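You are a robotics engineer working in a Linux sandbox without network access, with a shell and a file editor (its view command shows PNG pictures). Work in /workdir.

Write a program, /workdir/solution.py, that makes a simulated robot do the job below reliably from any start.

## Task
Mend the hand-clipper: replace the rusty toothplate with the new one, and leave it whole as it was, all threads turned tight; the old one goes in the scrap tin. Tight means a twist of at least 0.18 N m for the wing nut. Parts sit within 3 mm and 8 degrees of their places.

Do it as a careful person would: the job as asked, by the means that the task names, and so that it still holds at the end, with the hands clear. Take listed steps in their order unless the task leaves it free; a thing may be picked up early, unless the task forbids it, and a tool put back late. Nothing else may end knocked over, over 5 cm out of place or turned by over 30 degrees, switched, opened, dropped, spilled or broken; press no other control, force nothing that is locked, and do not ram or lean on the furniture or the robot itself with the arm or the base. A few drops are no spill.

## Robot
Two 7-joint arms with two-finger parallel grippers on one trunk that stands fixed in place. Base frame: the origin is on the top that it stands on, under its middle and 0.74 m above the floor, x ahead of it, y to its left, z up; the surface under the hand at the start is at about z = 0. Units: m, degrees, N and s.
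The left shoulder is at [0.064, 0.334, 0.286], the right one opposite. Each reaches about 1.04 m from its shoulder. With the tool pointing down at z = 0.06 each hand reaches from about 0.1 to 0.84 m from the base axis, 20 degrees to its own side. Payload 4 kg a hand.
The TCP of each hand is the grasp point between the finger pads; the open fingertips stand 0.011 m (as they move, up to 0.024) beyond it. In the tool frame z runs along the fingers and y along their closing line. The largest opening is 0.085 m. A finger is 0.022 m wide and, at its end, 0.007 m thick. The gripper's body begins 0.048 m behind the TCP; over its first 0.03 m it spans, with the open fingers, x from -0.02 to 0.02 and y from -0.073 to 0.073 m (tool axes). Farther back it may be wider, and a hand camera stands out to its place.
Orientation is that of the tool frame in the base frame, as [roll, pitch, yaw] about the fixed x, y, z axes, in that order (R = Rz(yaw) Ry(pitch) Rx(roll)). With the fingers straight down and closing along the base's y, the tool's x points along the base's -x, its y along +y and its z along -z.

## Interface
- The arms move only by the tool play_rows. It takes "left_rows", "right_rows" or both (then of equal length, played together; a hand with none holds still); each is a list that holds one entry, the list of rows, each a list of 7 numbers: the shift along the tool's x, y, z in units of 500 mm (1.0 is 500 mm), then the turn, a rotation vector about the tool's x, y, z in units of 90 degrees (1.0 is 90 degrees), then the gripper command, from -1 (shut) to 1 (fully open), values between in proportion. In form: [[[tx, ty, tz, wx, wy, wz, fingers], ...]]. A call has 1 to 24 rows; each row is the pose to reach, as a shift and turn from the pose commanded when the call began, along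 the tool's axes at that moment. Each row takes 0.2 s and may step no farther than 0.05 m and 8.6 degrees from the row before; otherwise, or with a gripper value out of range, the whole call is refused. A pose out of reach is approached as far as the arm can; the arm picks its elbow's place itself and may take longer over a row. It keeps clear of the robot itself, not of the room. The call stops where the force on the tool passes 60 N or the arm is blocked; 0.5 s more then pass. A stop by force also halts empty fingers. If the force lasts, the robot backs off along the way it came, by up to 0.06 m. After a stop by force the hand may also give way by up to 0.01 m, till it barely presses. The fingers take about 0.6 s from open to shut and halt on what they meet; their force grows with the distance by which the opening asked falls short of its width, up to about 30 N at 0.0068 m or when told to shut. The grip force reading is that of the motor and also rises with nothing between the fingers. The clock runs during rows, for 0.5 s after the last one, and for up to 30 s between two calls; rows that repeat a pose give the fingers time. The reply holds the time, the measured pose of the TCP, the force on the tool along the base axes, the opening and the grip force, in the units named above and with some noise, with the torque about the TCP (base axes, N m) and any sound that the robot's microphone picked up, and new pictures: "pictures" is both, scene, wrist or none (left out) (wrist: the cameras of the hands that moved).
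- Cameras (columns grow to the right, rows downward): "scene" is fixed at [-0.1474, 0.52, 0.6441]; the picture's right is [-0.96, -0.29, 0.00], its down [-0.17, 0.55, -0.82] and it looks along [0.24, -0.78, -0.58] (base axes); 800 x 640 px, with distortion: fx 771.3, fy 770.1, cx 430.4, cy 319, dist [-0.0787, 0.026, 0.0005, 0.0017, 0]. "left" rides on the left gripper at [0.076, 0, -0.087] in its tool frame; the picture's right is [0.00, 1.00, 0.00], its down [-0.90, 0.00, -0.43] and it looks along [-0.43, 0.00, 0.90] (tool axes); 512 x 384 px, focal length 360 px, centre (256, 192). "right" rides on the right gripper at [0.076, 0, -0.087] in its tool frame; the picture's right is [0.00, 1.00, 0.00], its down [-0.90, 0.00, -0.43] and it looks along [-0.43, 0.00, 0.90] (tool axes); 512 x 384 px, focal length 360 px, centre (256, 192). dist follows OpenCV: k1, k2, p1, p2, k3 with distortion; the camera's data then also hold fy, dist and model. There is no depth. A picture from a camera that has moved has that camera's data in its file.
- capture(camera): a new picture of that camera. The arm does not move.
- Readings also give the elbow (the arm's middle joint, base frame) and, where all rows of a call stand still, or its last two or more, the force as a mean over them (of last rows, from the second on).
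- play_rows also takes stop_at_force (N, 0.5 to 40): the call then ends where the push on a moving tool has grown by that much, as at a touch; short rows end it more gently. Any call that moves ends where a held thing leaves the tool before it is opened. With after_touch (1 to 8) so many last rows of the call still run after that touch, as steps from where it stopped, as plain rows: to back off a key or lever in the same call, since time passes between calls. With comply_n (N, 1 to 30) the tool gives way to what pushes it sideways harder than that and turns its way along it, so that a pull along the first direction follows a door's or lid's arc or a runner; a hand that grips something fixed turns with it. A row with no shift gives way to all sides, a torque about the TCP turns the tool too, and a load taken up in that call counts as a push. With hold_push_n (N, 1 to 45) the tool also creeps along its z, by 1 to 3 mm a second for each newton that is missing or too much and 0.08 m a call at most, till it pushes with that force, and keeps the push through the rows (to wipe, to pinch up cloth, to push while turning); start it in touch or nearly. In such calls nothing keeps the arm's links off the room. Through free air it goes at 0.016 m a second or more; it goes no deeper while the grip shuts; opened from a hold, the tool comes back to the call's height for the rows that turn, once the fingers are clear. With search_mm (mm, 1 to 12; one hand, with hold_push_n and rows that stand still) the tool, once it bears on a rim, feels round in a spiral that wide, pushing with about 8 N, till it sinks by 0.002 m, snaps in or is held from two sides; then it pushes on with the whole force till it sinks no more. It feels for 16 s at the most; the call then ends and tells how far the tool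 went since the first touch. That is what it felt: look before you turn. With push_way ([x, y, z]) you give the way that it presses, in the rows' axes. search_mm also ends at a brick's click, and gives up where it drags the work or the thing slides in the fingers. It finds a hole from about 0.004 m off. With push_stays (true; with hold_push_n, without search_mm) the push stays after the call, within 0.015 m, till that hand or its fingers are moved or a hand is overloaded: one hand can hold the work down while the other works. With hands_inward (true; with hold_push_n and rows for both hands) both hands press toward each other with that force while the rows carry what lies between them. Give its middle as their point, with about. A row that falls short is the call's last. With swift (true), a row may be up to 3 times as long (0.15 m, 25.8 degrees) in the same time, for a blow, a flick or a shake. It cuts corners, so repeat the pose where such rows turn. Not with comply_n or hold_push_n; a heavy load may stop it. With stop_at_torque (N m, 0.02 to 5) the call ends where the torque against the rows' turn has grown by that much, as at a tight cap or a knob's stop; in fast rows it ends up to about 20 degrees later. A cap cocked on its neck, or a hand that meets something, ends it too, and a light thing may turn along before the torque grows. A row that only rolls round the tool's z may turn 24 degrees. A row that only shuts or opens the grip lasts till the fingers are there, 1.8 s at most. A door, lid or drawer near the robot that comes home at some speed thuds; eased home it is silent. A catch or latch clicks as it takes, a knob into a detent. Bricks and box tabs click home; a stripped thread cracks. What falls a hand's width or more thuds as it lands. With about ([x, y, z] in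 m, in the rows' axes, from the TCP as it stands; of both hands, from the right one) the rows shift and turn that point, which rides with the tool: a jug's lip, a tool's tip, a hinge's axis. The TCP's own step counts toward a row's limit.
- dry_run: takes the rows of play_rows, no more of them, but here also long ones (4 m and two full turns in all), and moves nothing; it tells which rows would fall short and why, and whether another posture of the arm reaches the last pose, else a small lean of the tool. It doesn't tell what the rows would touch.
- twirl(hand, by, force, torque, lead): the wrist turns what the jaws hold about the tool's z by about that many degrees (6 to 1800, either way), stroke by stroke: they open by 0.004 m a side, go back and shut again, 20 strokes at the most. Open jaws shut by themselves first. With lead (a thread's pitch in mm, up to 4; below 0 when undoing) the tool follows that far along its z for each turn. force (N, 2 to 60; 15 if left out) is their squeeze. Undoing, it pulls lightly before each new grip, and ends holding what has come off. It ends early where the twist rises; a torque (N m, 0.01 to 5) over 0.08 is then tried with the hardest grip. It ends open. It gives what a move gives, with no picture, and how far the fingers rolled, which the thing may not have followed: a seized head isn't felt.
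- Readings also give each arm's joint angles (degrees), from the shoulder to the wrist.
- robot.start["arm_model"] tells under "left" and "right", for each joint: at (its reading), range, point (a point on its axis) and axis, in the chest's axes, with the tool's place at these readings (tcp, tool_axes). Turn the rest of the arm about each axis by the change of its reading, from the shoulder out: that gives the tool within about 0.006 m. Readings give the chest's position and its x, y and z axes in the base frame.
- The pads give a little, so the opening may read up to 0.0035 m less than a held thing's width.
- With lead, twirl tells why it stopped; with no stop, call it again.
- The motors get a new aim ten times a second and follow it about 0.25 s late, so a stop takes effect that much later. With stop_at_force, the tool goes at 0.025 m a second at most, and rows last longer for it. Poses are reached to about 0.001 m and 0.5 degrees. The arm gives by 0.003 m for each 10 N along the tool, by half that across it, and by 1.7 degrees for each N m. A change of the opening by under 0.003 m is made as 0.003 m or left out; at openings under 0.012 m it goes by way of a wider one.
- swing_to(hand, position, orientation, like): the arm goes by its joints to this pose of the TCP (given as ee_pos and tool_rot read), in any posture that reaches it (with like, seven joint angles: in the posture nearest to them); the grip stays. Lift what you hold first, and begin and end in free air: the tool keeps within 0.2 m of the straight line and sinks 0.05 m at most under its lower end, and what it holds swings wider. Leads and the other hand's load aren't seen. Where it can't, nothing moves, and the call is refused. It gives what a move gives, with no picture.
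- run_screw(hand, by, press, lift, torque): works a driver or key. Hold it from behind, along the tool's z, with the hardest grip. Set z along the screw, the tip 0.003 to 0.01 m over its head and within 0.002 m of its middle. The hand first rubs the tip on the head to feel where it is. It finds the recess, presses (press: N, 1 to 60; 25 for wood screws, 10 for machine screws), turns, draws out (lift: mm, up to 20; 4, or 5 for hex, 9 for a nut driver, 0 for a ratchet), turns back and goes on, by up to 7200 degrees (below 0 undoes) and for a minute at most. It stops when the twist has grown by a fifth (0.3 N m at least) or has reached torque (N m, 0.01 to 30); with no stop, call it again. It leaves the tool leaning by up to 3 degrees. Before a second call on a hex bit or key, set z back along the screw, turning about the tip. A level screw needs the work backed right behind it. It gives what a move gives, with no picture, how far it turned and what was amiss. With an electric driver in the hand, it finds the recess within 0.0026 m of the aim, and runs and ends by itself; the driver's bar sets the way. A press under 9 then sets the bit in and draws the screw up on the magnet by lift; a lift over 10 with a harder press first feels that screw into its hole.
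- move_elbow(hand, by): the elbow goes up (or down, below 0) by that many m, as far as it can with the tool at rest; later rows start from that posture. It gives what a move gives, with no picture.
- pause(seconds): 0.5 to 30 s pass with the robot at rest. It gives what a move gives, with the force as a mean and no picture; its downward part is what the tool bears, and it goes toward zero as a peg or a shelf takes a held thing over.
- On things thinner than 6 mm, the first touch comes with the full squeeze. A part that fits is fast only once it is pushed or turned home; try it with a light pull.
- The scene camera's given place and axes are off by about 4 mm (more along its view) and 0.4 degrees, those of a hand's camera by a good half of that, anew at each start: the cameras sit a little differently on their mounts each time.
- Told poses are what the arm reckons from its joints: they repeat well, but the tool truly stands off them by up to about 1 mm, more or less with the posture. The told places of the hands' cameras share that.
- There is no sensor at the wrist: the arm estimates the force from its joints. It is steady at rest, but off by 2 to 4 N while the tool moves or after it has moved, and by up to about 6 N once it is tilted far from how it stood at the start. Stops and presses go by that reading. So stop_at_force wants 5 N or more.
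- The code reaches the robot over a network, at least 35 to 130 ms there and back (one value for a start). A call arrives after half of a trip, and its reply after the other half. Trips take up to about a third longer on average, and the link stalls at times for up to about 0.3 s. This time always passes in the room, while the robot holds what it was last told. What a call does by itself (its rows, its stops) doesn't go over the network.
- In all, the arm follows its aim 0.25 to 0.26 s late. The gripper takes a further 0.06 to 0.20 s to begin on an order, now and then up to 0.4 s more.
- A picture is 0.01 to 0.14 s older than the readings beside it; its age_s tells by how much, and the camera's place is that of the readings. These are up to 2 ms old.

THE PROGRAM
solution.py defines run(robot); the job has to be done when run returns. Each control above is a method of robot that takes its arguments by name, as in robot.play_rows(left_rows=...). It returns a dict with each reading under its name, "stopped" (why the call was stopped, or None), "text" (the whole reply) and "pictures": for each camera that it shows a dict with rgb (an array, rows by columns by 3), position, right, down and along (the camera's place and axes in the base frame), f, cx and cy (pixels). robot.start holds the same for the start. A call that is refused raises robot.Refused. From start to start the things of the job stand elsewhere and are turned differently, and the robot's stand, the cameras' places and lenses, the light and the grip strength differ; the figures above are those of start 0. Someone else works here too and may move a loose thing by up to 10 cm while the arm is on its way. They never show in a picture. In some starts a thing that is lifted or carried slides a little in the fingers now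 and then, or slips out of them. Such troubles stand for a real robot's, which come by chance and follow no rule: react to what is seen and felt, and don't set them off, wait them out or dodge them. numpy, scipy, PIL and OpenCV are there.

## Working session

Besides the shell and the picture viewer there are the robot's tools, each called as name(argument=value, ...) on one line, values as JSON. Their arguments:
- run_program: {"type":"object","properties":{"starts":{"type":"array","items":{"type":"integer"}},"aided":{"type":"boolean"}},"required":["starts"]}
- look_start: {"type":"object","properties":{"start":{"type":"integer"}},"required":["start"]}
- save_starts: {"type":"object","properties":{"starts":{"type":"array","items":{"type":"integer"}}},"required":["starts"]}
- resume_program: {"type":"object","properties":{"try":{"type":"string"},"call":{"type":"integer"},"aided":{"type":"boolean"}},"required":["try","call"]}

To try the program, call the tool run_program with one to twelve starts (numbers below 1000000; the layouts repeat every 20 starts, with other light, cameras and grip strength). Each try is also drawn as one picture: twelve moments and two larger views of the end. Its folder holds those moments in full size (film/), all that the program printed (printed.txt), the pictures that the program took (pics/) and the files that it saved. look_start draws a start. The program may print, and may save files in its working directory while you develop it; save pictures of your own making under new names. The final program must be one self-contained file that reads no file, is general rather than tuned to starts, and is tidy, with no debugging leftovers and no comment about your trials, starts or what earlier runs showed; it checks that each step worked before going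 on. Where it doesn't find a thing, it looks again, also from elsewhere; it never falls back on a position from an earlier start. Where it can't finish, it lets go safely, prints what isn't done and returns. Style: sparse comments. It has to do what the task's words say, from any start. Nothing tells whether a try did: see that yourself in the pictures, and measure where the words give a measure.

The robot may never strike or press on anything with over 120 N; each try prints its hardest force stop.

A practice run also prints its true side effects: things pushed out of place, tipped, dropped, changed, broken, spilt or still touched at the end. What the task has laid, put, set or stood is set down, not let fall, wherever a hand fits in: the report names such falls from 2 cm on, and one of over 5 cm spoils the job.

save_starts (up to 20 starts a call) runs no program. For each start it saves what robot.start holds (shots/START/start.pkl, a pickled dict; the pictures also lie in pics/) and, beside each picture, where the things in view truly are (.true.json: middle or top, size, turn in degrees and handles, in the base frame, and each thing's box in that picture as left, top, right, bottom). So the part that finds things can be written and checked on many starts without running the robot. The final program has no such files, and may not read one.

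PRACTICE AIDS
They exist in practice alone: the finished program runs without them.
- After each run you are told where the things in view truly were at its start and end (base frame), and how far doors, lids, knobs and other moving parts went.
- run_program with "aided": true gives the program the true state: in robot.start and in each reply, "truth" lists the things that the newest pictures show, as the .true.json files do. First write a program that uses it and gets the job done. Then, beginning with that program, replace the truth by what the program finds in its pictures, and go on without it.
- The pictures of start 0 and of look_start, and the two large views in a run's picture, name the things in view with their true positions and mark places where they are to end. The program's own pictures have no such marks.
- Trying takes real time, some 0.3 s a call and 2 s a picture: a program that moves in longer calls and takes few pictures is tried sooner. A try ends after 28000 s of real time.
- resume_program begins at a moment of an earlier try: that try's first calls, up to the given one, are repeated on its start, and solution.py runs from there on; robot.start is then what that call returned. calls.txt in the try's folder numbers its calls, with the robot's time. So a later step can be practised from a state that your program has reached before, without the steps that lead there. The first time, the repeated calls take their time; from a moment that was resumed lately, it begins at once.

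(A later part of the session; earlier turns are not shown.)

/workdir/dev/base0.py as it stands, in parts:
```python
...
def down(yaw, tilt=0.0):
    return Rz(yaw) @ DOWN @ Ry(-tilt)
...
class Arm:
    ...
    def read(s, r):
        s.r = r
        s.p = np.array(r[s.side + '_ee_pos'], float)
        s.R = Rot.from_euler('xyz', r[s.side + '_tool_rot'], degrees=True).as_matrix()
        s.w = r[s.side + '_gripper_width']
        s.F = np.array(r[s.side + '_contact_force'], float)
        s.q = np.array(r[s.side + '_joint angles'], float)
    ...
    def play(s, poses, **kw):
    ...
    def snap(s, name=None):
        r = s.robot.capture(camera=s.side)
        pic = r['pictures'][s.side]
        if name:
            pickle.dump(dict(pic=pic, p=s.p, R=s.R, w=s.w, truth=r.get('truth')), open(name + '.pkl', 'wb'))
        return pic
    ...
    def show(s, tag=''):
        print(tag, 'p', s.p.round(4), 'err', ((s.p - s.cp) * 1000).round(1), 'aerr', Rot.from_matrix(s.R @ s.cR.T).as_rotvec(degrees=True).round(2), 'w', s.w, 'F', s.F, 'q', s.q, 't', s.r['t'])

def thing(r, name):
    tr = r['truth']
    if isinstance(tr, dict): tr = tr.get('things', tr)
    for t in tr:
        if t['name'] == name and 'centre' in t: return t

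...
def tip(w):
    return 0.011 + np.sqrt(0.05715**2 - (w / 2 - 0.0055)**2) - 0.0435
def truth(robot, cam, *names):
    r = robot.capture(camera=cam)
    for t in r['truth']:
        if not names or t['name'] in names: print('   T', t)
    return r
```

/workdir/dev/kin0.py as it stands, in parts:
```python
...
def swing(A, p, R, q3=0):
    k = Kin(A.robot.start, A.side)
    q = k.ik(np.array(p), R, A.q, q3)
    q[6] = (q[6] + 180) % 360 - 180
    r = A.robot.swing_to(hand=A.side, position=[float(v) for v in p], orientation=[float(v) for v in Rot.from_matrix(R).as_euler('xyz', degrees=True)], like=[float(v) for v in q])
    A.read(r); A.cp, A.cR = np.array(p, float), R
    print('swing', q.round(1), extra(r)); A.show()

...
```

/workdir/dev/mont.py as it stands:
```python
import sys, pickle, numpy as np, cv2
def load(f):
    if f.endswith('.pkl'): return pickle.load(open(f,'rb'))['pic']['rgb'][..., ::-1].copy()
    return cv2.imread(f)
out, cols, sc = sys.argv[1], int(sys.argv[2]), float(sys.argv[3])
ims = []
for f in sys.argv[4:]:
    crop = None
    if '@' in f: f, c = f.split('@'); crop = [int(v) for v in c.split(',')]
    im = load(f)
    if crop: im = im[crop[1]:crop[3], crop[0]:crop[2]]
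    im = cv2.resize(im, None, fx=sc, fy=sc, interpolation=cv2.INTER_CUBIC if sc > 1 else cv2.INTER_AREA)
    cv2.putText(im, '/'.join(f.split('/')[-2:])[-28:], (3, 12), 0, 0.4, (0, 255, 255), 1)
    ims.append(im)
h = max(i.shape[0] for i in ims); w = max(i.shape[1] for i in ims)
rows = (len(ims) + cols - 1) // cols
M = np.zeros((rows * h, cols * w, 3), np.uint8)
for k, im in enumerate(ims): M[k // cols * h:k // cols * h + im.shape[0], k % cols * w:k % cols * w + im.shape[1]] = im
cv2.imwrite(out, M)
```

```bash
cd /workdir; cat runs/006_start16/printed.txt | cut -c1-175 | head -72;  python3 dev/mont.py /tmp/b.png 3 1.2 runs/006_start16/{coil_spring_pre,coil_spring_shut,spring_up,spring_down,finger_lever_shut,lever_up,lever_down,handle_up,handle_down}.pkl;  python3 dev/mont.py /tmp/a.png 3 1.2 runs/006_start16/half{0,2,3}.pkl runs/006_start16/plate?.pkl
```

```text
    settle 0 [  0.5   3.2 -10.2] 0.82
    settle 1 [ 0.3  4.  -9.6] 0.33
    settle 2 [ 0.7 -0.2  8.7] 1.0
    settle 3 [-0.9 -0.6  8.9] 0.83
    settle 0 [ 0.2  0.2 -2. ] 0.55
    settle 1 [-0.4  0.8 -0.5] 0.3
    settle 2 [-0.3  0.8 -0.4] 0.2
    settle 3 [-0.2  0.7 -0.4] 0.24
coil spring at p [ 0.2364 -0.1871  0.0742] err [ 0.1 -0.8  0.4] aerr [ 0.1 -0.2  0. ] w 0.0227 F [  1.5 -12.4   5.1] q [ 70.5  45.7  -1.1  83.    1.3  51.4 107.9] t 261.9
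coil spring shut p [ 0.2364 -0.1871  0.0743] err [ 0.1 -0.8  0.5] aerr [ 0.2 -0.3  0.2] w 0.0227 F [  0.6 -12.9   4.9] q [ 70.6  45.7  -1.   82.9   1.3  51.6 107.7] t 262.9
   T {'name': 'coil spring', 'centre': [0.241, -0.187, 0.05], 'size': [0.024, 0.012, 0.012], 'yaw': 0.0, 'tilt': 6, 'foot_top_z': [0.044, 0.057]}
STOP stopped in row 4 (left hand): the held thing left the tool; the commanded pose is now the measured one ["left joints allow a turn about the tool's z of: [110.0, -270.0]",
 p [ 0.2351 -0.178   0.0994] err [0. 0. 0.] aerr [0. 0. 0.] w 0.0 F [-1.1  1.  -0.7] q [ 70.4  43.2  -1.3  82.5   1.7  55.3 107.3] t 264.2
   T {'name': 'coil spring', 'centre': [0.24, -0.187, 0.05], 'size': [0.024, 0.012, 0.012], 'yaw': 0.0, 'tilt': 4, 'foot_top_z': [0.044, 0.057]}
coil spring above p [ 0.4005 -0.0901  0.0332] err [ 0.5 -0.1 -0.1] aerr [-0.  -0.2 -0. ] w 0.0 F [-0.3  1.5 -0.7] q [ 49.2  48.8  -3.   85.8   3.3  45.4 126.5] t 267.1
coil spring touch p [ 0.4001 -0.0897  0.0262] err [ 0.1  0.3 -0.1] aerr [-0.  -0.2 -0. ] w 0.0 F [-0.2  0.8  0.2] q [ 49.2  49.5  -3.   86.    3.4  44.5 126.4] t 268.5
   T {'name': 'coil spring', 'centre': [0.24, -0.187, 0.05], 'size': [0.024, 0.012, 0.012], 'yaw': 0.0, 'tilt': 4, 'foot_top_z': [0.044, 0.057]}
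    settle 0 [-0.3 -0.1 -0.3] 0.2
    settle 0 [-0.3 -0.1  0.3] 0.14
    settle 1 [-0.3  0.  -0.1] 0.14
finger lever at p [ 0.2601 -0.2178  0.0647] err [0.3 0.  0.1] aerr [0.09 0.03 0.1 ] w 0.0189 F [-0.8  1.5  1.4] q [ 81.8  51.8  23.4  74.8 -21.7  57.8  16.2] t 277.1
finger lever shut p [ 0.26   -0.2179  0.0648] err [ 0.2 -0.1  0.2] aerr [0.09 0.03 0.1 ] w 0.0096 F [-0.9  1.4  1.5] q [ 81.8  51.8  23.4  74.8 -21.7  57.8  16.2] t 278.1
   T {'name': 'finger lever', 'centre': [0.254, -0.224, 0.047], 'size': [0.051, 0.162, 0.01], 'yaw': 0.0, 'tilt': 0, 'foot_top_z': [0.041, 0.052]}
 p [ 0.2599 -0.2179  0.1106] err [ 0.1 -0.1  1. ] aerr [ 0.  -0.   0.1] w 0.0096 F [-1.2 -0.4 -2. ] q [ 82.6  48.4  25.2  72.6 -20.9  63.4  15.5] t 280.6
   T {'name': 'finger lever', 'centre': [0.254, -0.224, 0.092], 'size': [0.051, 0.162, 0.01], 'yaw': 0.0, 'tilt': 0, 'foot_top_z': [0.087, 0.098]}
finger lever above p [0.4901 0.05   0.0298] err [0.1 0.  0.2] aerr [-0.06 -0.13  0.  ] w 0.0096 F [-0.1  1.1 -0.9] q [ 46.   47.7  21.5  92.8 -23.   43.9  57.9] t 284.9
finger lever touch p [0.4904 0.0498 0.0243] err [ 0.4 -0.2  1.7] aerr [-0.  0. -0.] w 0.0096 F [-1.2  1.   3. ] q [ 45.8  48.3  21.2  92.8 -23.1  43.3  58. ] t 286.3
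   T {'name': 'finger lever', 'centre': [0.484, 0.044, 0.005], 'size': [0.051, 0.162, 0.01], 'yaw': -1.0, 'tilt': 0, 'foot_top_z': [0.0, 0.01]}
STOP None ['left hand out of reach, approached as far as the arm can: row 6 (row 6: the arm would meet the other arm; short by 0.002 m and 8.0 degrees)', "left joints allow a 
STOP None ['left hand out of reach, approached as far as the arm can: row 1 (row 1: the arm would meet the other arm; short by 0.002 m and 8.0 degrees)', "left joints allow a 
    settle 0 [0.7 0.  0.4] 0.33
    settle 1 [-0.6 -0.5 -0.1] 0.22
    settle 2 [-0.1  1.   0. ] 0.22
    settle 3 [ 0.4 -0.1  0.1] 0.52
    settle 0 [-0.8  0.   0. ] 0.22
    settle 1 [ 0.6 -0.2  0.4] 0.32
    settle 2 [ 0.4 -0.4 -0.9] 0.22
    settle 3 [-0.2  0.4  0.6] 0.2
thumb handle at p [ 0.2228 -0.2132  0.0609] err [ 0.3 -0.4  0.3] aerr [ 0.   0.  -0.3] w 0.0179 F [-0.4 -0.2  0.3] q [ 51.9  57.2 -43.1  77.4  40.9  61.4   7.7] t 318.4
thumb handle shut p [ 0.2234 -0.2133  0.0608] err [ 0.9 -0.5  0.2] aerr [ 0.03 -0.22 -0.4 ] w 0.0096 F [ 1.4 -0.3  0.3] q [ 51.9  57.1 -43.1  77.4  41.   61.3   7.7] t 319.6
   T {'name': 'thumb handle', 'centre': [0.22, -0.229, 0.043], 'size': [0.054, 0.154, 0.017], 'yaw': -2.0, 'tilt': 0, 'foot_top_z': [0.035, 0.052]}
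 p [ 0.2225 -0.213   0.1105] err [ 0.  -0.2 -0.1] aerr [-0.  -0.  -0.3] w 0.0096 F [ 0.4 -0.2 -1.8] q [ 51.4  53.3 -44.8  75.   38.   66.7   9.8] t 322.3
   T {'name': 'thumb handle', 'centre': [0.219, -0.228, 0.093], 'size': [0.054, 0.154, 0.017], 'yaw': -2.0, 'tilt': 0, 'foot_top_z': [0.085, 0.102]}
thumb handle above p [0.482  0.2187 0.0344] err [ 2.  -1.3  3.8] aerr [ 0.22  0.03 -0.1 ] w 0.0096 F [-2.2  1.2  8.2] q [-13.5  49.5 -44.5 106.7  49.   45.3  50. ] t 326.8
STOP stopped in row 3 (left hand): the force on the tool changed by as much as was asked; the commanded pose now lies on the row's line, as far along as the tool got ["left jo
thumb handle touch p [0.482  0.2188 0.0345] err [0. 0. 0.] aerr [0. 0. 0.] w 0.0096 F [-0.5  1.1  1.6] q [-13.5  49.6 -44.6 106.6  48.9  45.5  50.2] t 327.9
   T {'name': 'thumb handle', 'centre': [0.477, 0.204, 0.019], 'size': [0.054, 0.154, 0.017], 'yaw': 2.0, 'tilt': 19, 'foot_top_z': [-0.011, 0.049]}
   T {'name': 'new toothplate', 'centre': [0.301, -0.064, 0.007], 'size': [0.042, 0.024, 0.015], 'yaw': -4.0, 'tilt': 0, 'foot_top_z': [0.0, 0.015]}
   T {'name': 'thumb handle', 'centre': [0.477, 0.204, 0.019], 'size': [0.054, 0.154, 0.017], 'yaw': 2.0, 'tilt': 19, 'foot_top_z': [-0.011, 0.049]}
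   T {'name': 'finger lever', 'centre': [0.484, 0.044, 0.005], 'size': [0.051, 0.162, 0.01], 'yaw': -1.0, 'tilt': 0, 'foot_top_z': [0.0, 0.01]}
   T {'name': 'coil spring', 'centre': [0.472, 0.083, 0.009], 'size': [0.024, 0.012, 0.012], 'yaw': -1.0, 'tilt': 22, 'foot_top_z': [0.002, 0.017]}
   T {'name': 'head cover', 'centre': [0.472, 0.101, 0.011], 'size': [0.043, 0.057, 0.022], 'yaw': -1.0, 'tilt': 0, 'foot_top_z': [0.0, 0.022]}
   T {'name': 'brass washer', 'centre': [0.4, 0.04, 0.004], 'size': [0.02, 0.02, 0.008], 'yaw': -22.0, 'tilt': 0, 'foot_top_z': [0.0, 0.008]}
   T {'name': 'wing nut', 'centre': [0.399, -0.029, 0.01], 'size': [0.034, 0.014, 0.019], 'yaw': 160.0, 'tilt': 0, 'foot_top_z': [0.0, 0.019]}
   T {'name': 'rusty toothplate', 'centre': [0.241, -0.143, 0.042], 'size': [0.042, 0.024, 0.015], 'yaw': 0.0, 'tilt': 0, 'foot_top_z': [0.035, 0.05]}
   T {'name': 'scrap tin', 'centre': [0.27, 0.105, 0.012], 'size': [0.11, 0.085, 0.024], 'yaw': -90.0, 'tilt': 0, 'foot_top_z': [0.0, 0.024]}
   T {'name': 'clipper leaflet', 'centre': [0.546, -0.275, 0.133], 'size': [0.42, 0.193, 0.265], 'yaw': -90.0, 'tilt': 0, 'foot_top_z': [0.0, 0.265]}
   T {'name': 'brass thumb nut', 'centre': [0.06, -0.465, 0.007], 'size': [0.028, 0.028, 0.014], 'yaw': -89.0, 'tilt': 0, 'foot_top_z': [0.0, 0.014]}
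```

View /tmp/b.png

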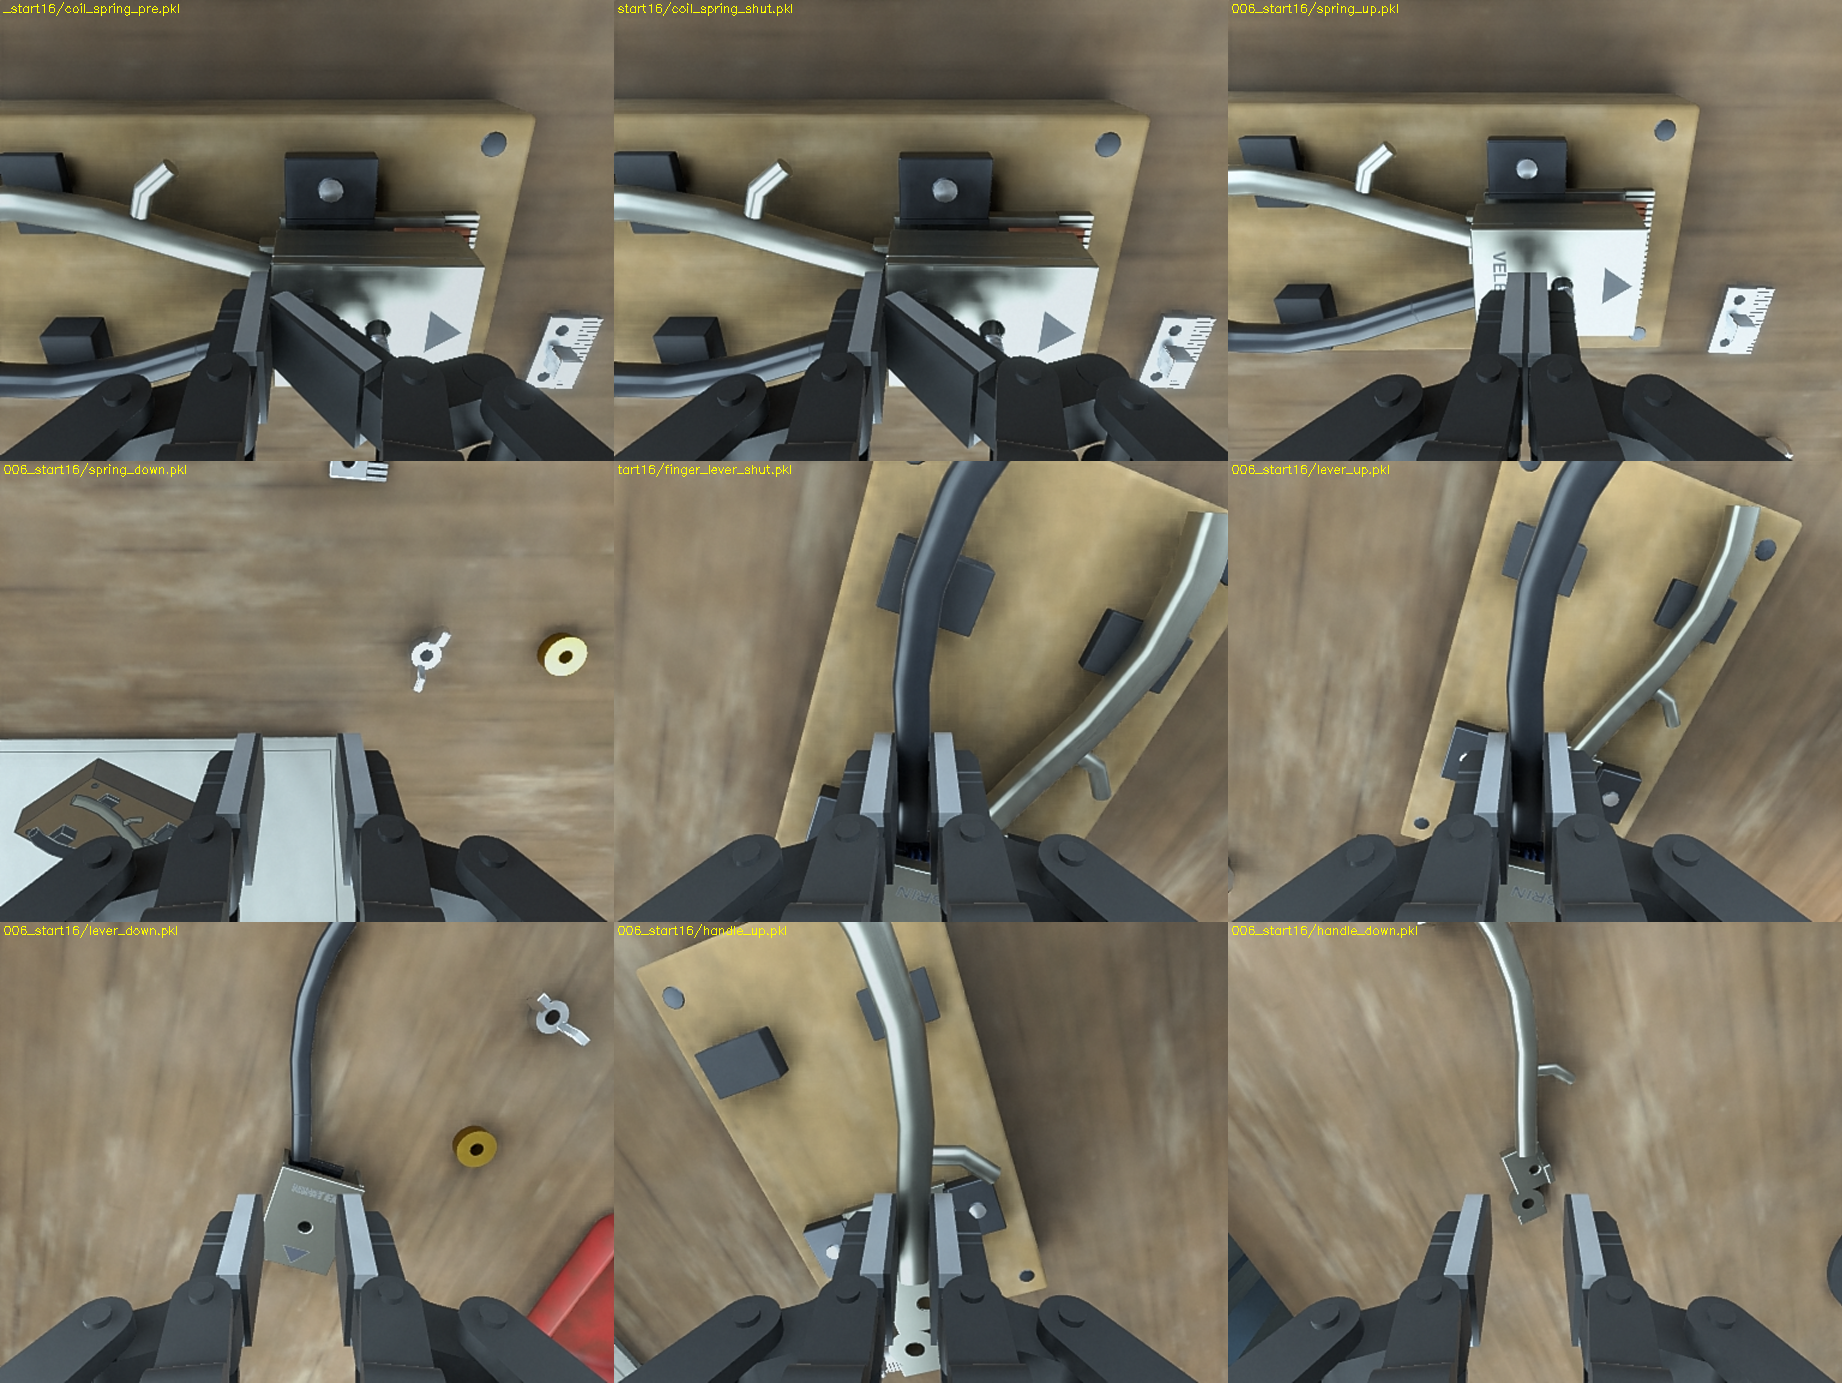

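View /tmp/a.png

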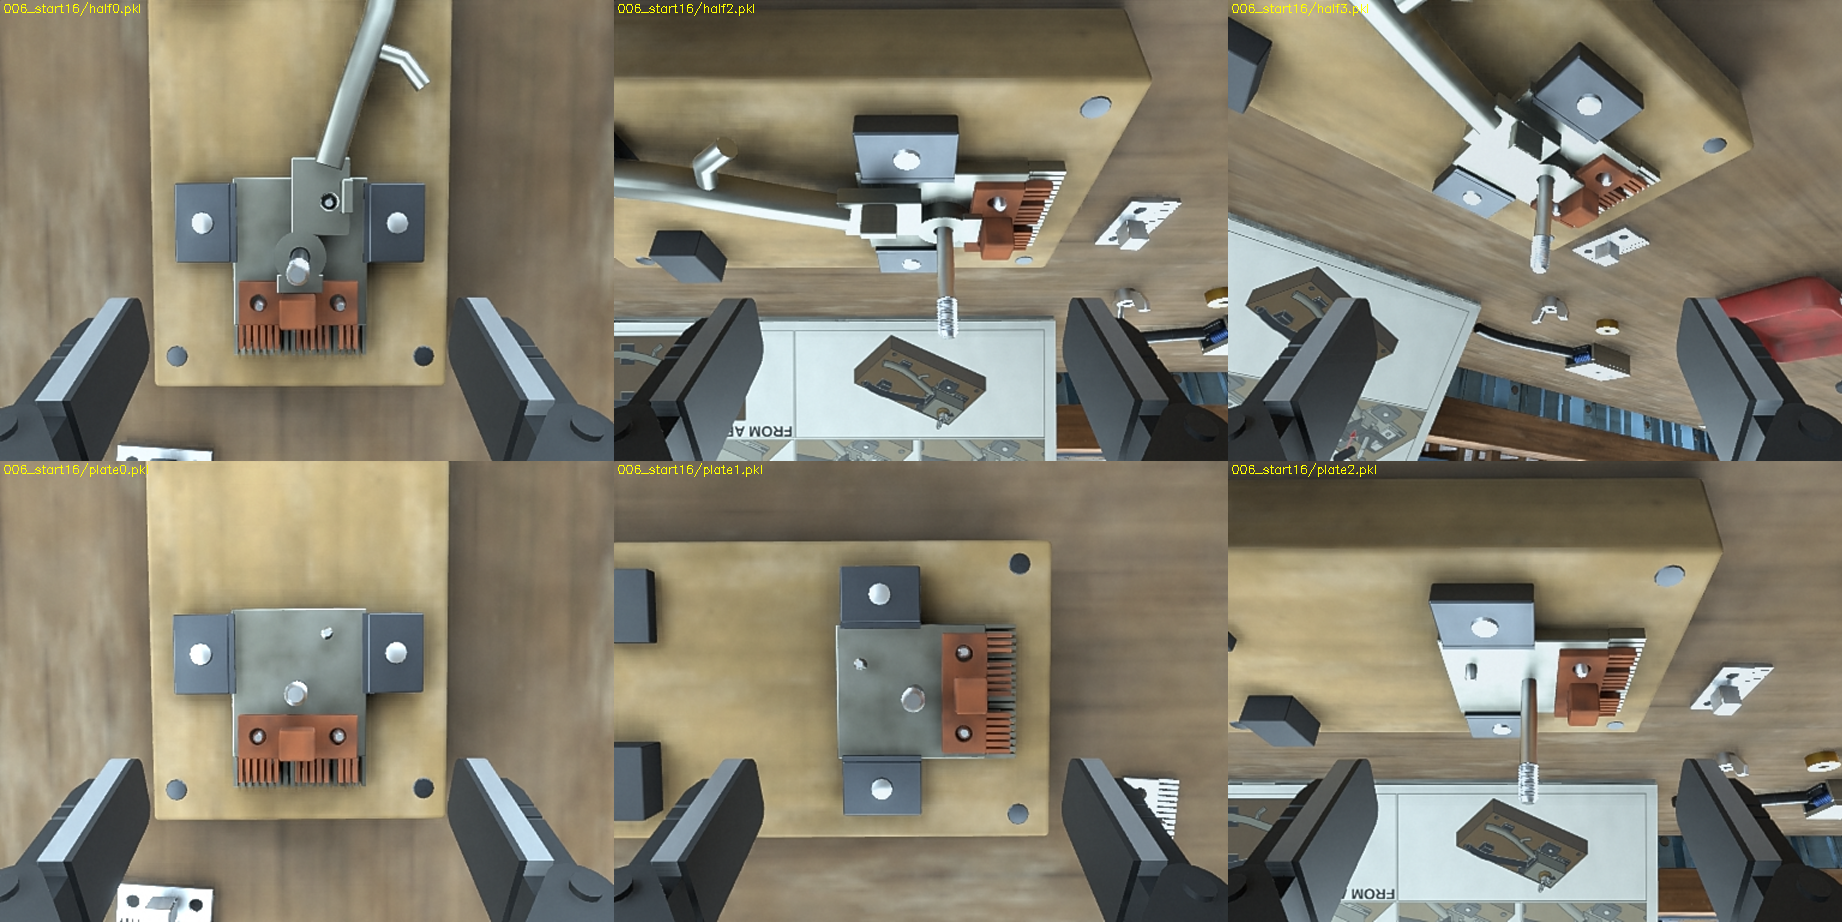

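View /workdir/runs/006_start16/film.png

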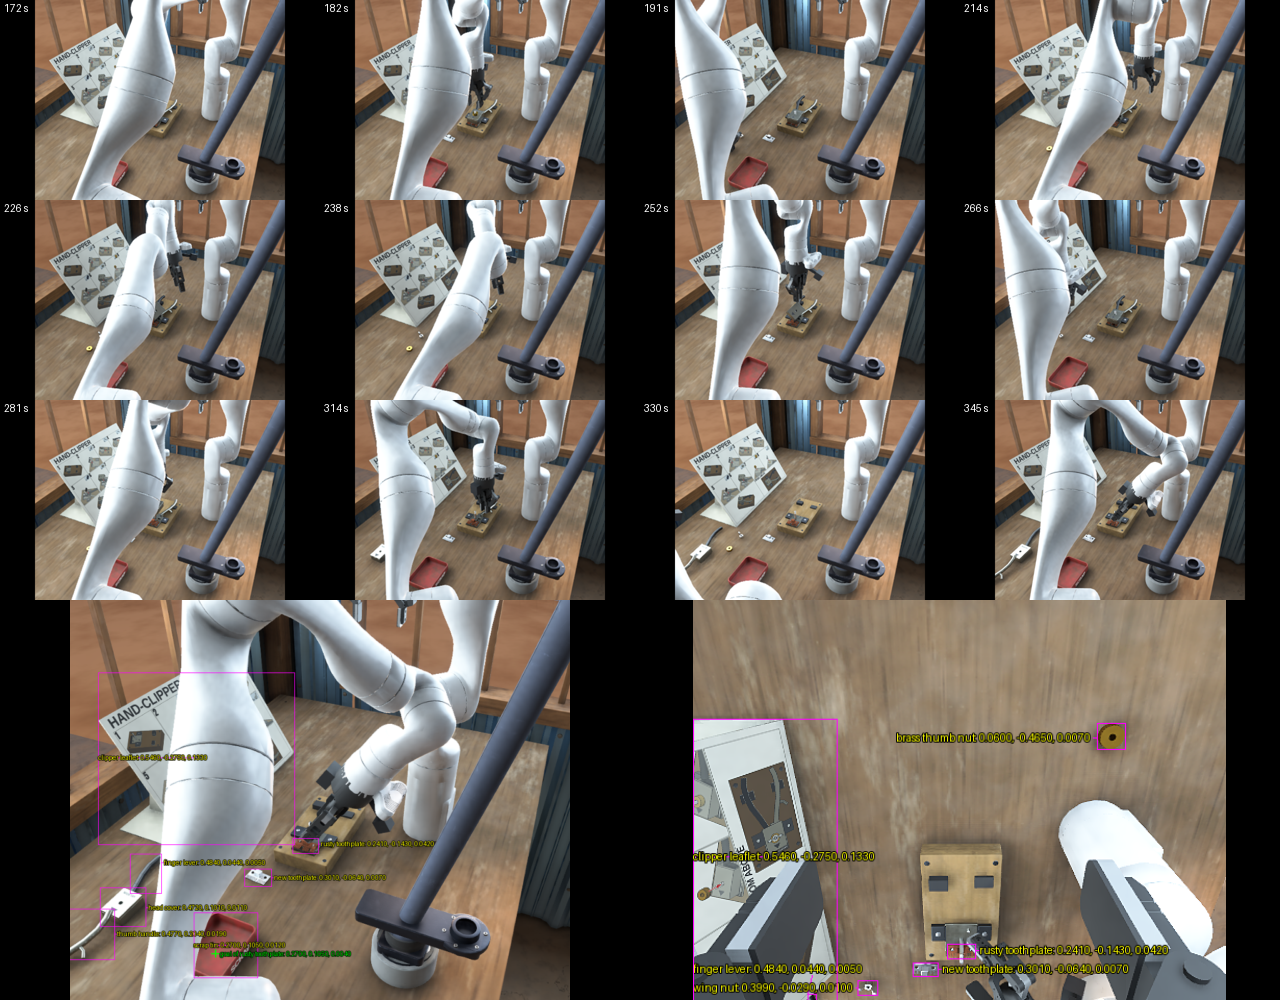

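```bash
cd /workdir; ls runs/006_start16/film runs/006_start16/pics | head -30; python3 dev/mont.py /tmp/a.png 2 3 runs/006_start16/handle_down.pkl@160,0,400,280 runs/006_start16/half2.pkl@0,60,300,300
```

```text
runs/006_start16/film:
00_172s.png
01_182s.png
02_191s.png
03_214s.png
04_226s.png
05_238s.png
06_252s.png
07_266s.png
08_281s.png
09_314s.png
10_330s.png
11_345s.png

runs/006_start16/pics:
222_left.json
222_left.png
237_left.json
237_left.png
239_left.json
239_left.png
240_left.json
240_left.png
242_left.json
242_left.png
243_left.json
243_left.png
250_left.json
250_left.png
251_left.json
```

View /tmp/a.png

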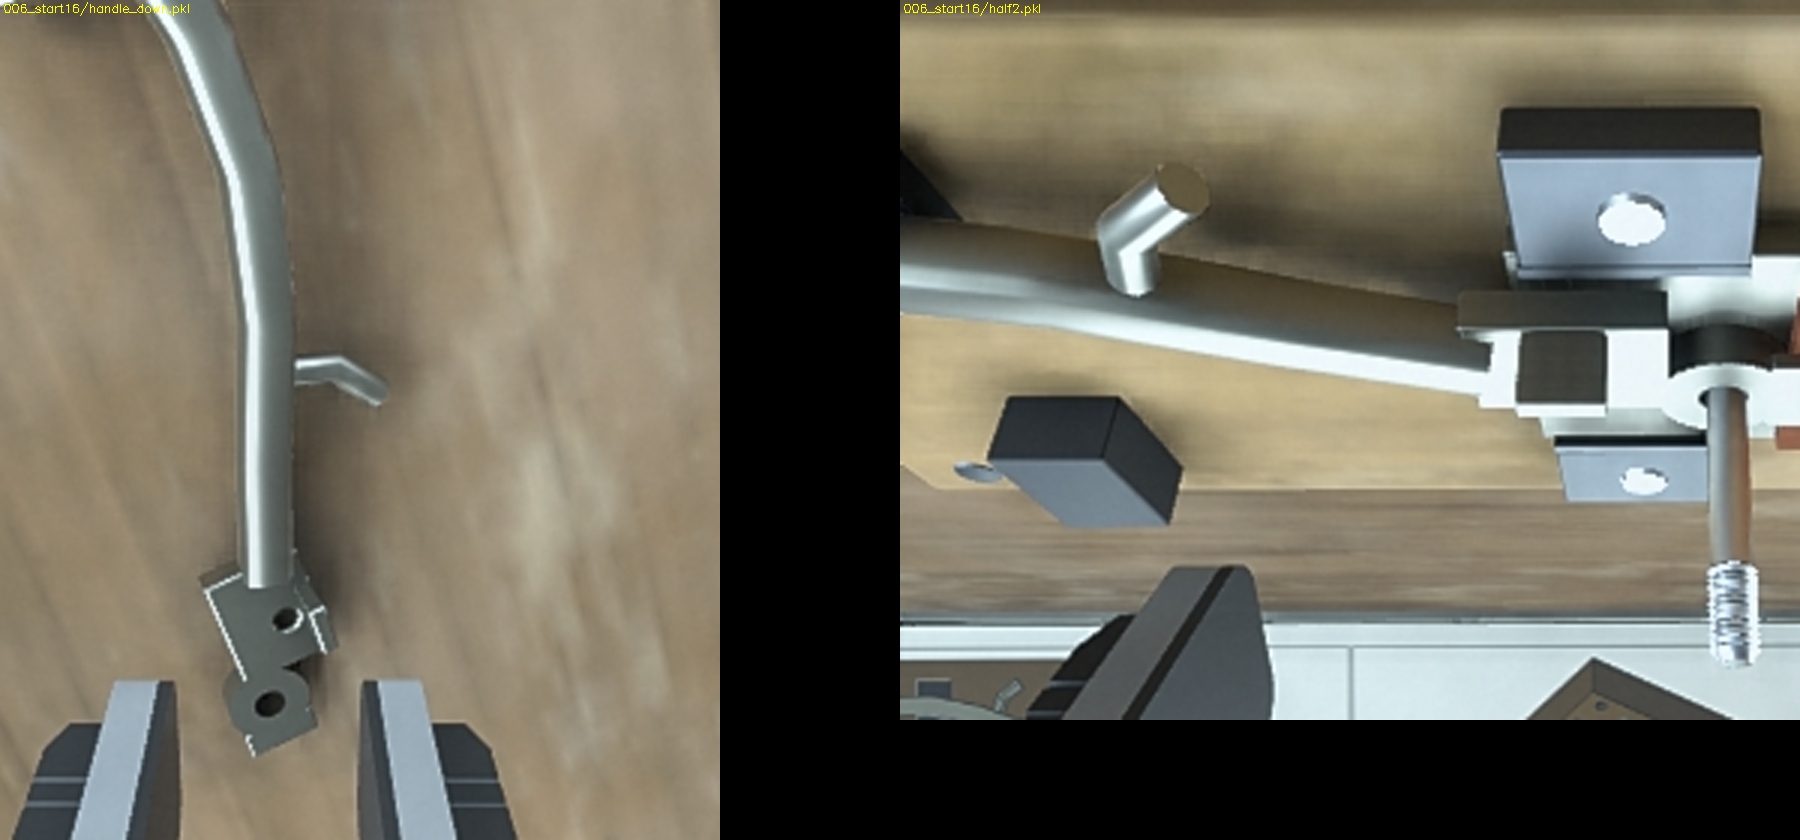

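```bash
cd /workdir/dev && cat > e6.py <<'EOF'
def mv(A, p=None, yaw=None, w=None, **kw):
    """straight move with unwrapped yaw"""
    p = A.cp if p is None else np.array(p, float)
    y0 = A.yaw; yaw = y0 if yaw is None else yaw
    g = A.g if w is None else float(np.clip(w / 0.085 * 2 - 1, -1, 1))
    step = kw.pop('step', 0.04); hold = kw.pop('hold', 0)
    n = int(max(1, np.ceil(np.linalg.norm(p - A.cp) / step), np.ceil(abs(yaw - y0) / 8)))
    poses = [(A.cp + (p - A.cp) * k / n, down(y0 + (yaw - y0) * k / n), g) for k in range(1, n + 1)]
    r = A.play(poses + [poses[-1]] * hold, **kw)
    if r['stopped'] and 'force on the tool changed' in r['stopped']:
        A.cp = np.array([p[0], p[1], A.p[2]]); A.cR = down(yaw)
    A.yaw = yaw
    return r
def fine(A, p):
    for k in range(3):
        e = p - A.p
        if np.abs(e).max() < 0.0004: break
        A.cp = A.cp - 0.7 * e
        mv(A, p)
def elbow(A):
    r = A.robot.move_elbow(hand=A.side, by=0.3); A.read(r)
PARTS = {'brass washer': ([0, 0, 0.0632], 90, 0.02, 0.034, 0.062, (0.35, 0.04)),
         'head cover': ([0, 0, 0.050], 90, 0.043, 0.057, 0.040, (0.35, 0.12)),
         'coil spring': ([-0.004, -0.0205, 0.0492], 0, 0.012, 0.018, 0.0445, (0.35, 0.21)),
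         'finger lever': ([0.0185, -0.049, 0.0425], 288.8, 0.009, 0.02, 0.0415, (0.47, 0.16)),
         'thumb handle': ([-0.0178, -0.047, 0.0365], 251.2, 0.009, 0.018, 0.035, (0.38, 0.35))}
def run(robot):
    L, R = Arm(robot, 'left'), Arm(robot, 'right')
    n = np.array(thing(robot.start, 'wing nut')['centre']); n[2] = 0
    swing(R, [0.245, -0.515, 0.36], down(0))
    swing(L, n + [0, 0, 0.3], down(90)); L.yaw = 90
    for i, (yaw, z) in enumerate([(90, 0.3), (180, 0.2), (250, 0.2), (90, 0.17), (0, 0.2), (0, 0.13)]):
        mv(L, n + [0, -0.04, z], yaw, hold=1); L.snap(f'cal{i}')
    mv(L, n + [0, 0, 0.13], 0, w=0.045); t = n + [0, 0, 0.0725 + tip(0.012)]; mv(L, t); fine(L, t)
    mv(L, w=0)
    for k in range(20):
        p0 = t + [0, 0, 0.0005 * k]
        r = L.play([(p0 + [0, 0, 0.0005 * j / 12], down(15 * j), -1) for j in range(1, 13)]); L.yaw = 180
        if k > 9:
            z = L.p[2]
            r = mv(L, L.cp + [0, 0, 0.003], hold=1)
            if L.p[2] - z > 0.0018: break
            mv(L, p0 + [0, 0, 0.0005])
        L.play([(L.cp, L.cR, 0.06)] + [(L.cp, down(180 - 20 * j), 0.06) for j in range(1, 10)] + [(L.cp, down(0), -1)])
    print('strokes', k + 1); L.snap('nut_off'); nutz = p0[2] + 0.0005
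    mv(L, L.cp + [0, 0, 0.015]); L.snap('nut_up'); truth(robot, 'left', 'wing nut')
    mv(L, [0.35, -0.03, L.cp[2]]); mv(L, [0.35, -0.03, 0.031]); mv(L, [0.35, -0.03, 0.024], stop_at_force=5, step=0.002); L.show('nut down')
    mv(L, w=0.04); mv(L, [0.35, -0.03, 0.125]); truth(robot, 'left', 'wing nut')
    for name, (g, yaw, w, wo, zb, xy) in PARTS.items():
        tag = name.split()[-1]
        t = n + g + [0, 0, tip(w)]
        mv(L, [*t[:2], 0.125], yaw, w=wo); elbow(L); mv(L, t + [0, 0, 0.045]); L.snap(tag + '_over'); mv(L, t + [0, 0, 0.012]); fine(L, t + [0, 0, 0.012]); mv(L, t, step=0.006); fine(L, t); L.show(tag + ' at')
        mv(L, w=0); L.show(tag + ' shut'); L.snap(tag + '_shut')
        mv(L, t + [0, 0, 0.088 - zb], step=0.006); L.snap(tag + '_up'); truth(robot, 'left', name)
        py = yaw if yaw < 200 else yaw - 0
        mv(L, [*xy, L.cp[2]], py); mv(L, [*xy, t[2] - zb + 0.004]); mv(L, [*xy, t[2] - zb - 0.003], stop_at_force=5, step=0.002); L.show(tag + ' down'); L.snap(tag + '_down')
        mv(L, w=wo + 0.004); mv(L, [*xy, 0.07]); L.snap(tag + '_table'); mv(L, [*xy, 0.125]); truth(robot, 'left', name)
    t = n + [0, 0.0185, 0.0405 + tip(0.012)]
    mv(L, [*t[:2], 0.125], 90, w=0.024); elbow(L); L.snap('old_over'); mv(L, t + [0, 0, 0.012]); fine(L, t + [0, 0, 0.012]); mv(L, t); mv(L, w=0); L.show('old'); L.snap('old_shut')
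    mv(L, t + [0, 0, 0.03], step=0.006); L.snap('old_up')
    tin = np.array([x for x in robot.start['truth'] if x['name'] == 'scrap tin' and 'top' in x][0]['top'])
    mv(L, [*tin[:2], L.cp[2]]); L.snap('old_tin'); mv(L, [*tin[:2], 0.04]); mv(L, [*tin[:2], 0.025], stop_at_force=5, step=0.002); L.show('tin'); mv(L, w=0.024); mv(L, [*tin[:2], 0.13]); L.snap('tin')
    mv(L, n + [0, 0, 0.13], w=0.085); L.snap('bare')
    truth(robot, 'left')
EOF
cat base0.py kin0.py e6.py > ../solution.py
```

```text
(no output)
```

run_program(starts=[5], aided=true)

```text
start 5: the program ran to its end; ended at 274 s after 204 calls; force stops 5, the hardest at 71 N; side effects: none; picture: runs/007_start5/film.png
truly, at the start (base frame, m): new toothplate middle [0.134, -0.136, 0.007], turned -31.0 degrees; thumb handle middle [0.222, -0.229, 0.044], turned 0.0 degrees; finger lever middle [0.253, -0.224, 0.047], turned 0.0 degrees; head cover middle [0.24, -0.166, 0.051], turned 0.0 degrees; brass washer middle [0.24, -0.165, 0.066], turned 0.0 degrees; wing nut middle [0.24, -0.165, 0.079], turned 0.0 degrees; rusty toothplate middle [0.24, -0.143, 0.042], turned 0.0 degrees; scrap tin top [0.221, 0.109, 0.004], turned 144.0 degrees; clipper leaflet middle [0.524, -0.203, 0.133], turned -94.0 degrees
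truly, at the end (base frame, m): new toothplate middle [0.134, -0.136, 0.007], turned -31.0 degrees; thumb handle middle [0.378, 0.333, 0.008], turned -1.0 degrees; finger lever middle [0.467, 0.149, 0.005], turned 1.0 degrees; head cover middle [0.35, 0.119, 0.011], turned 0.0 degrees; brass washer middle [0.35, 0.04, 0.004], turned 39.0 degrees; wing nut middle [0.351, -0.03, 0.01], turned 176.0 degrees; rusty toothplate middle [0.223, 0.111, 0.011], turned 0.0 degrees; scrap tin top [0.221, 0.109, 0.004], turned 144.0 degrees; clipper leaflet middle [0.524, -0.203, 0.133], turned -94.0 degrees; scrap tin middle [0.221, 0.109, 0.012], turned 144.0 degrees
row's line, as far along as the tool got"]
handle down p [0.3819 0.3483 0.0263] err [ 1.9 -1.7  0. ] aerr [-0.06 -0.19 -0.2 ] w 0.0097 F [-1.1 -0.5  0.6] q [  3.   33.4   8.8 130.3 -17.   17.2 -50.3] t 248.3
   T {'name': 'thumb handle', 'centre': [0.378, 0.333, 0.008], 'size': [0.054, 0.154, 0.017], 'yaw': -1.0, 'tilt': 0, 'foot_top_z': [0.0, 0.017]}
old p [ 0.2403 -0.1459  0.0653] err [0.3 0.6 0.2] aerr [-0.  -0.3  0. ] w 0.012 F [ 1.5 -1.3  1.9] q [ 57.1  44.7 -20.1  91.5  19.6  47.2   4.8] t 262.8
STOP stopped in row 3 (left hand): the force on the tool changed by as much as was asked; the commanded pose now lies on the row's line, as far along as the tool got ["left joints allow a turn about the tool's z of: [220.0, -290.0]", 'stops so far: 5, the hardest at 71 N', "stopped in row 3 (left hand): the force on the tool changed by as much as was asked; the commanded pose now lies on the row's line, as far along as the tool got"]
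tin p [0.2231 0.1083 0.0382] err [ 2.1 -0.7  0. ] aerr [-0.  -0.2  0. ] w 0.012 F [-1.8 -2.6  0.7] q [ 43.5  30.  -13.1 137.6  27.2  14.6   8.7] t 269.4
   T {'name': 'new toothplate', 'centre': [0.134, -0.136, 0.007], 'size': [0.042, 0.024, 0.015], 'yaw': -31.0, 'tilt': 0, 'foot_top_z': [0.0, 0.015]}
   T {'name': 'thumb handle', 'centre': [0.378, 0.333, 0.008], 'size': [0.054, 0.154, 0.017], 'yaw': -1.0, 'tilt': 0, 'foot_top_z': [0.0, 0.017]}
   T {'name': 'finger lever', 'centre': [0.467, 0.149, 0.005], 'size': [0.051, 0.162, 0.01], 'yaw': 1.0, 'tilt': 0, 'foot_top_z': [0.0, 0.01]}
   T {'name': 'head cover', 'centre': [0.35, 0.119, 0.011], 'size': [0.043, 0.057, 0.022], 'yaw': 0.0, 'tilt': 0, 'foot_top_z': [0.0, 0.022]}
   T {'name': 'brass washer', 'centre': [0.35, 0.04, 0.004], 'size': [0.02, 0.02, 0.008], 'yaw': 39.0, 'tilt': 0, 'foot_top_z': [0.0, 0.008]}
   T {'name': 'wing nut', 'centre': [0.351, -0.03, 0.01], 'size': [0.034, 0.014, 0.019], 'yaw': 176.0, 'tilt': 0, 'foot_top_z': [0.0, 0.019]}
   T {'name': 'rusty toothplate', 'centre': [0.223, 0.111, 0.011], 'size': [0.042, 0.024, 0.015], 'yaw': 0.0, 'tilt': 0, 'foot_top_z': [0.004, 0.019]}
   T {'name': 'scrap tin', 'top': [0.221, 0.109, 0.004], 'size': [0.1, 0.076], 'yaw': 144.0}
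   T {'name': 'clipper leaflet', 'centre': [0.524, -0.203, 0.133], 'size': [0.42, 0.193, 0.265], 'yaw': -94.0, 'tilt': 0, 'foot_top_z': [0.0, 0.265]}
   T {'name': 'scrap tin', 'centre': [0.221, 0.109, 0.012], 'size': [0.11, 0.085, 0.024], 'yaw': 144.0, 'tilt': 0, 'foot_top_z': [0.0, 0.024]}
```

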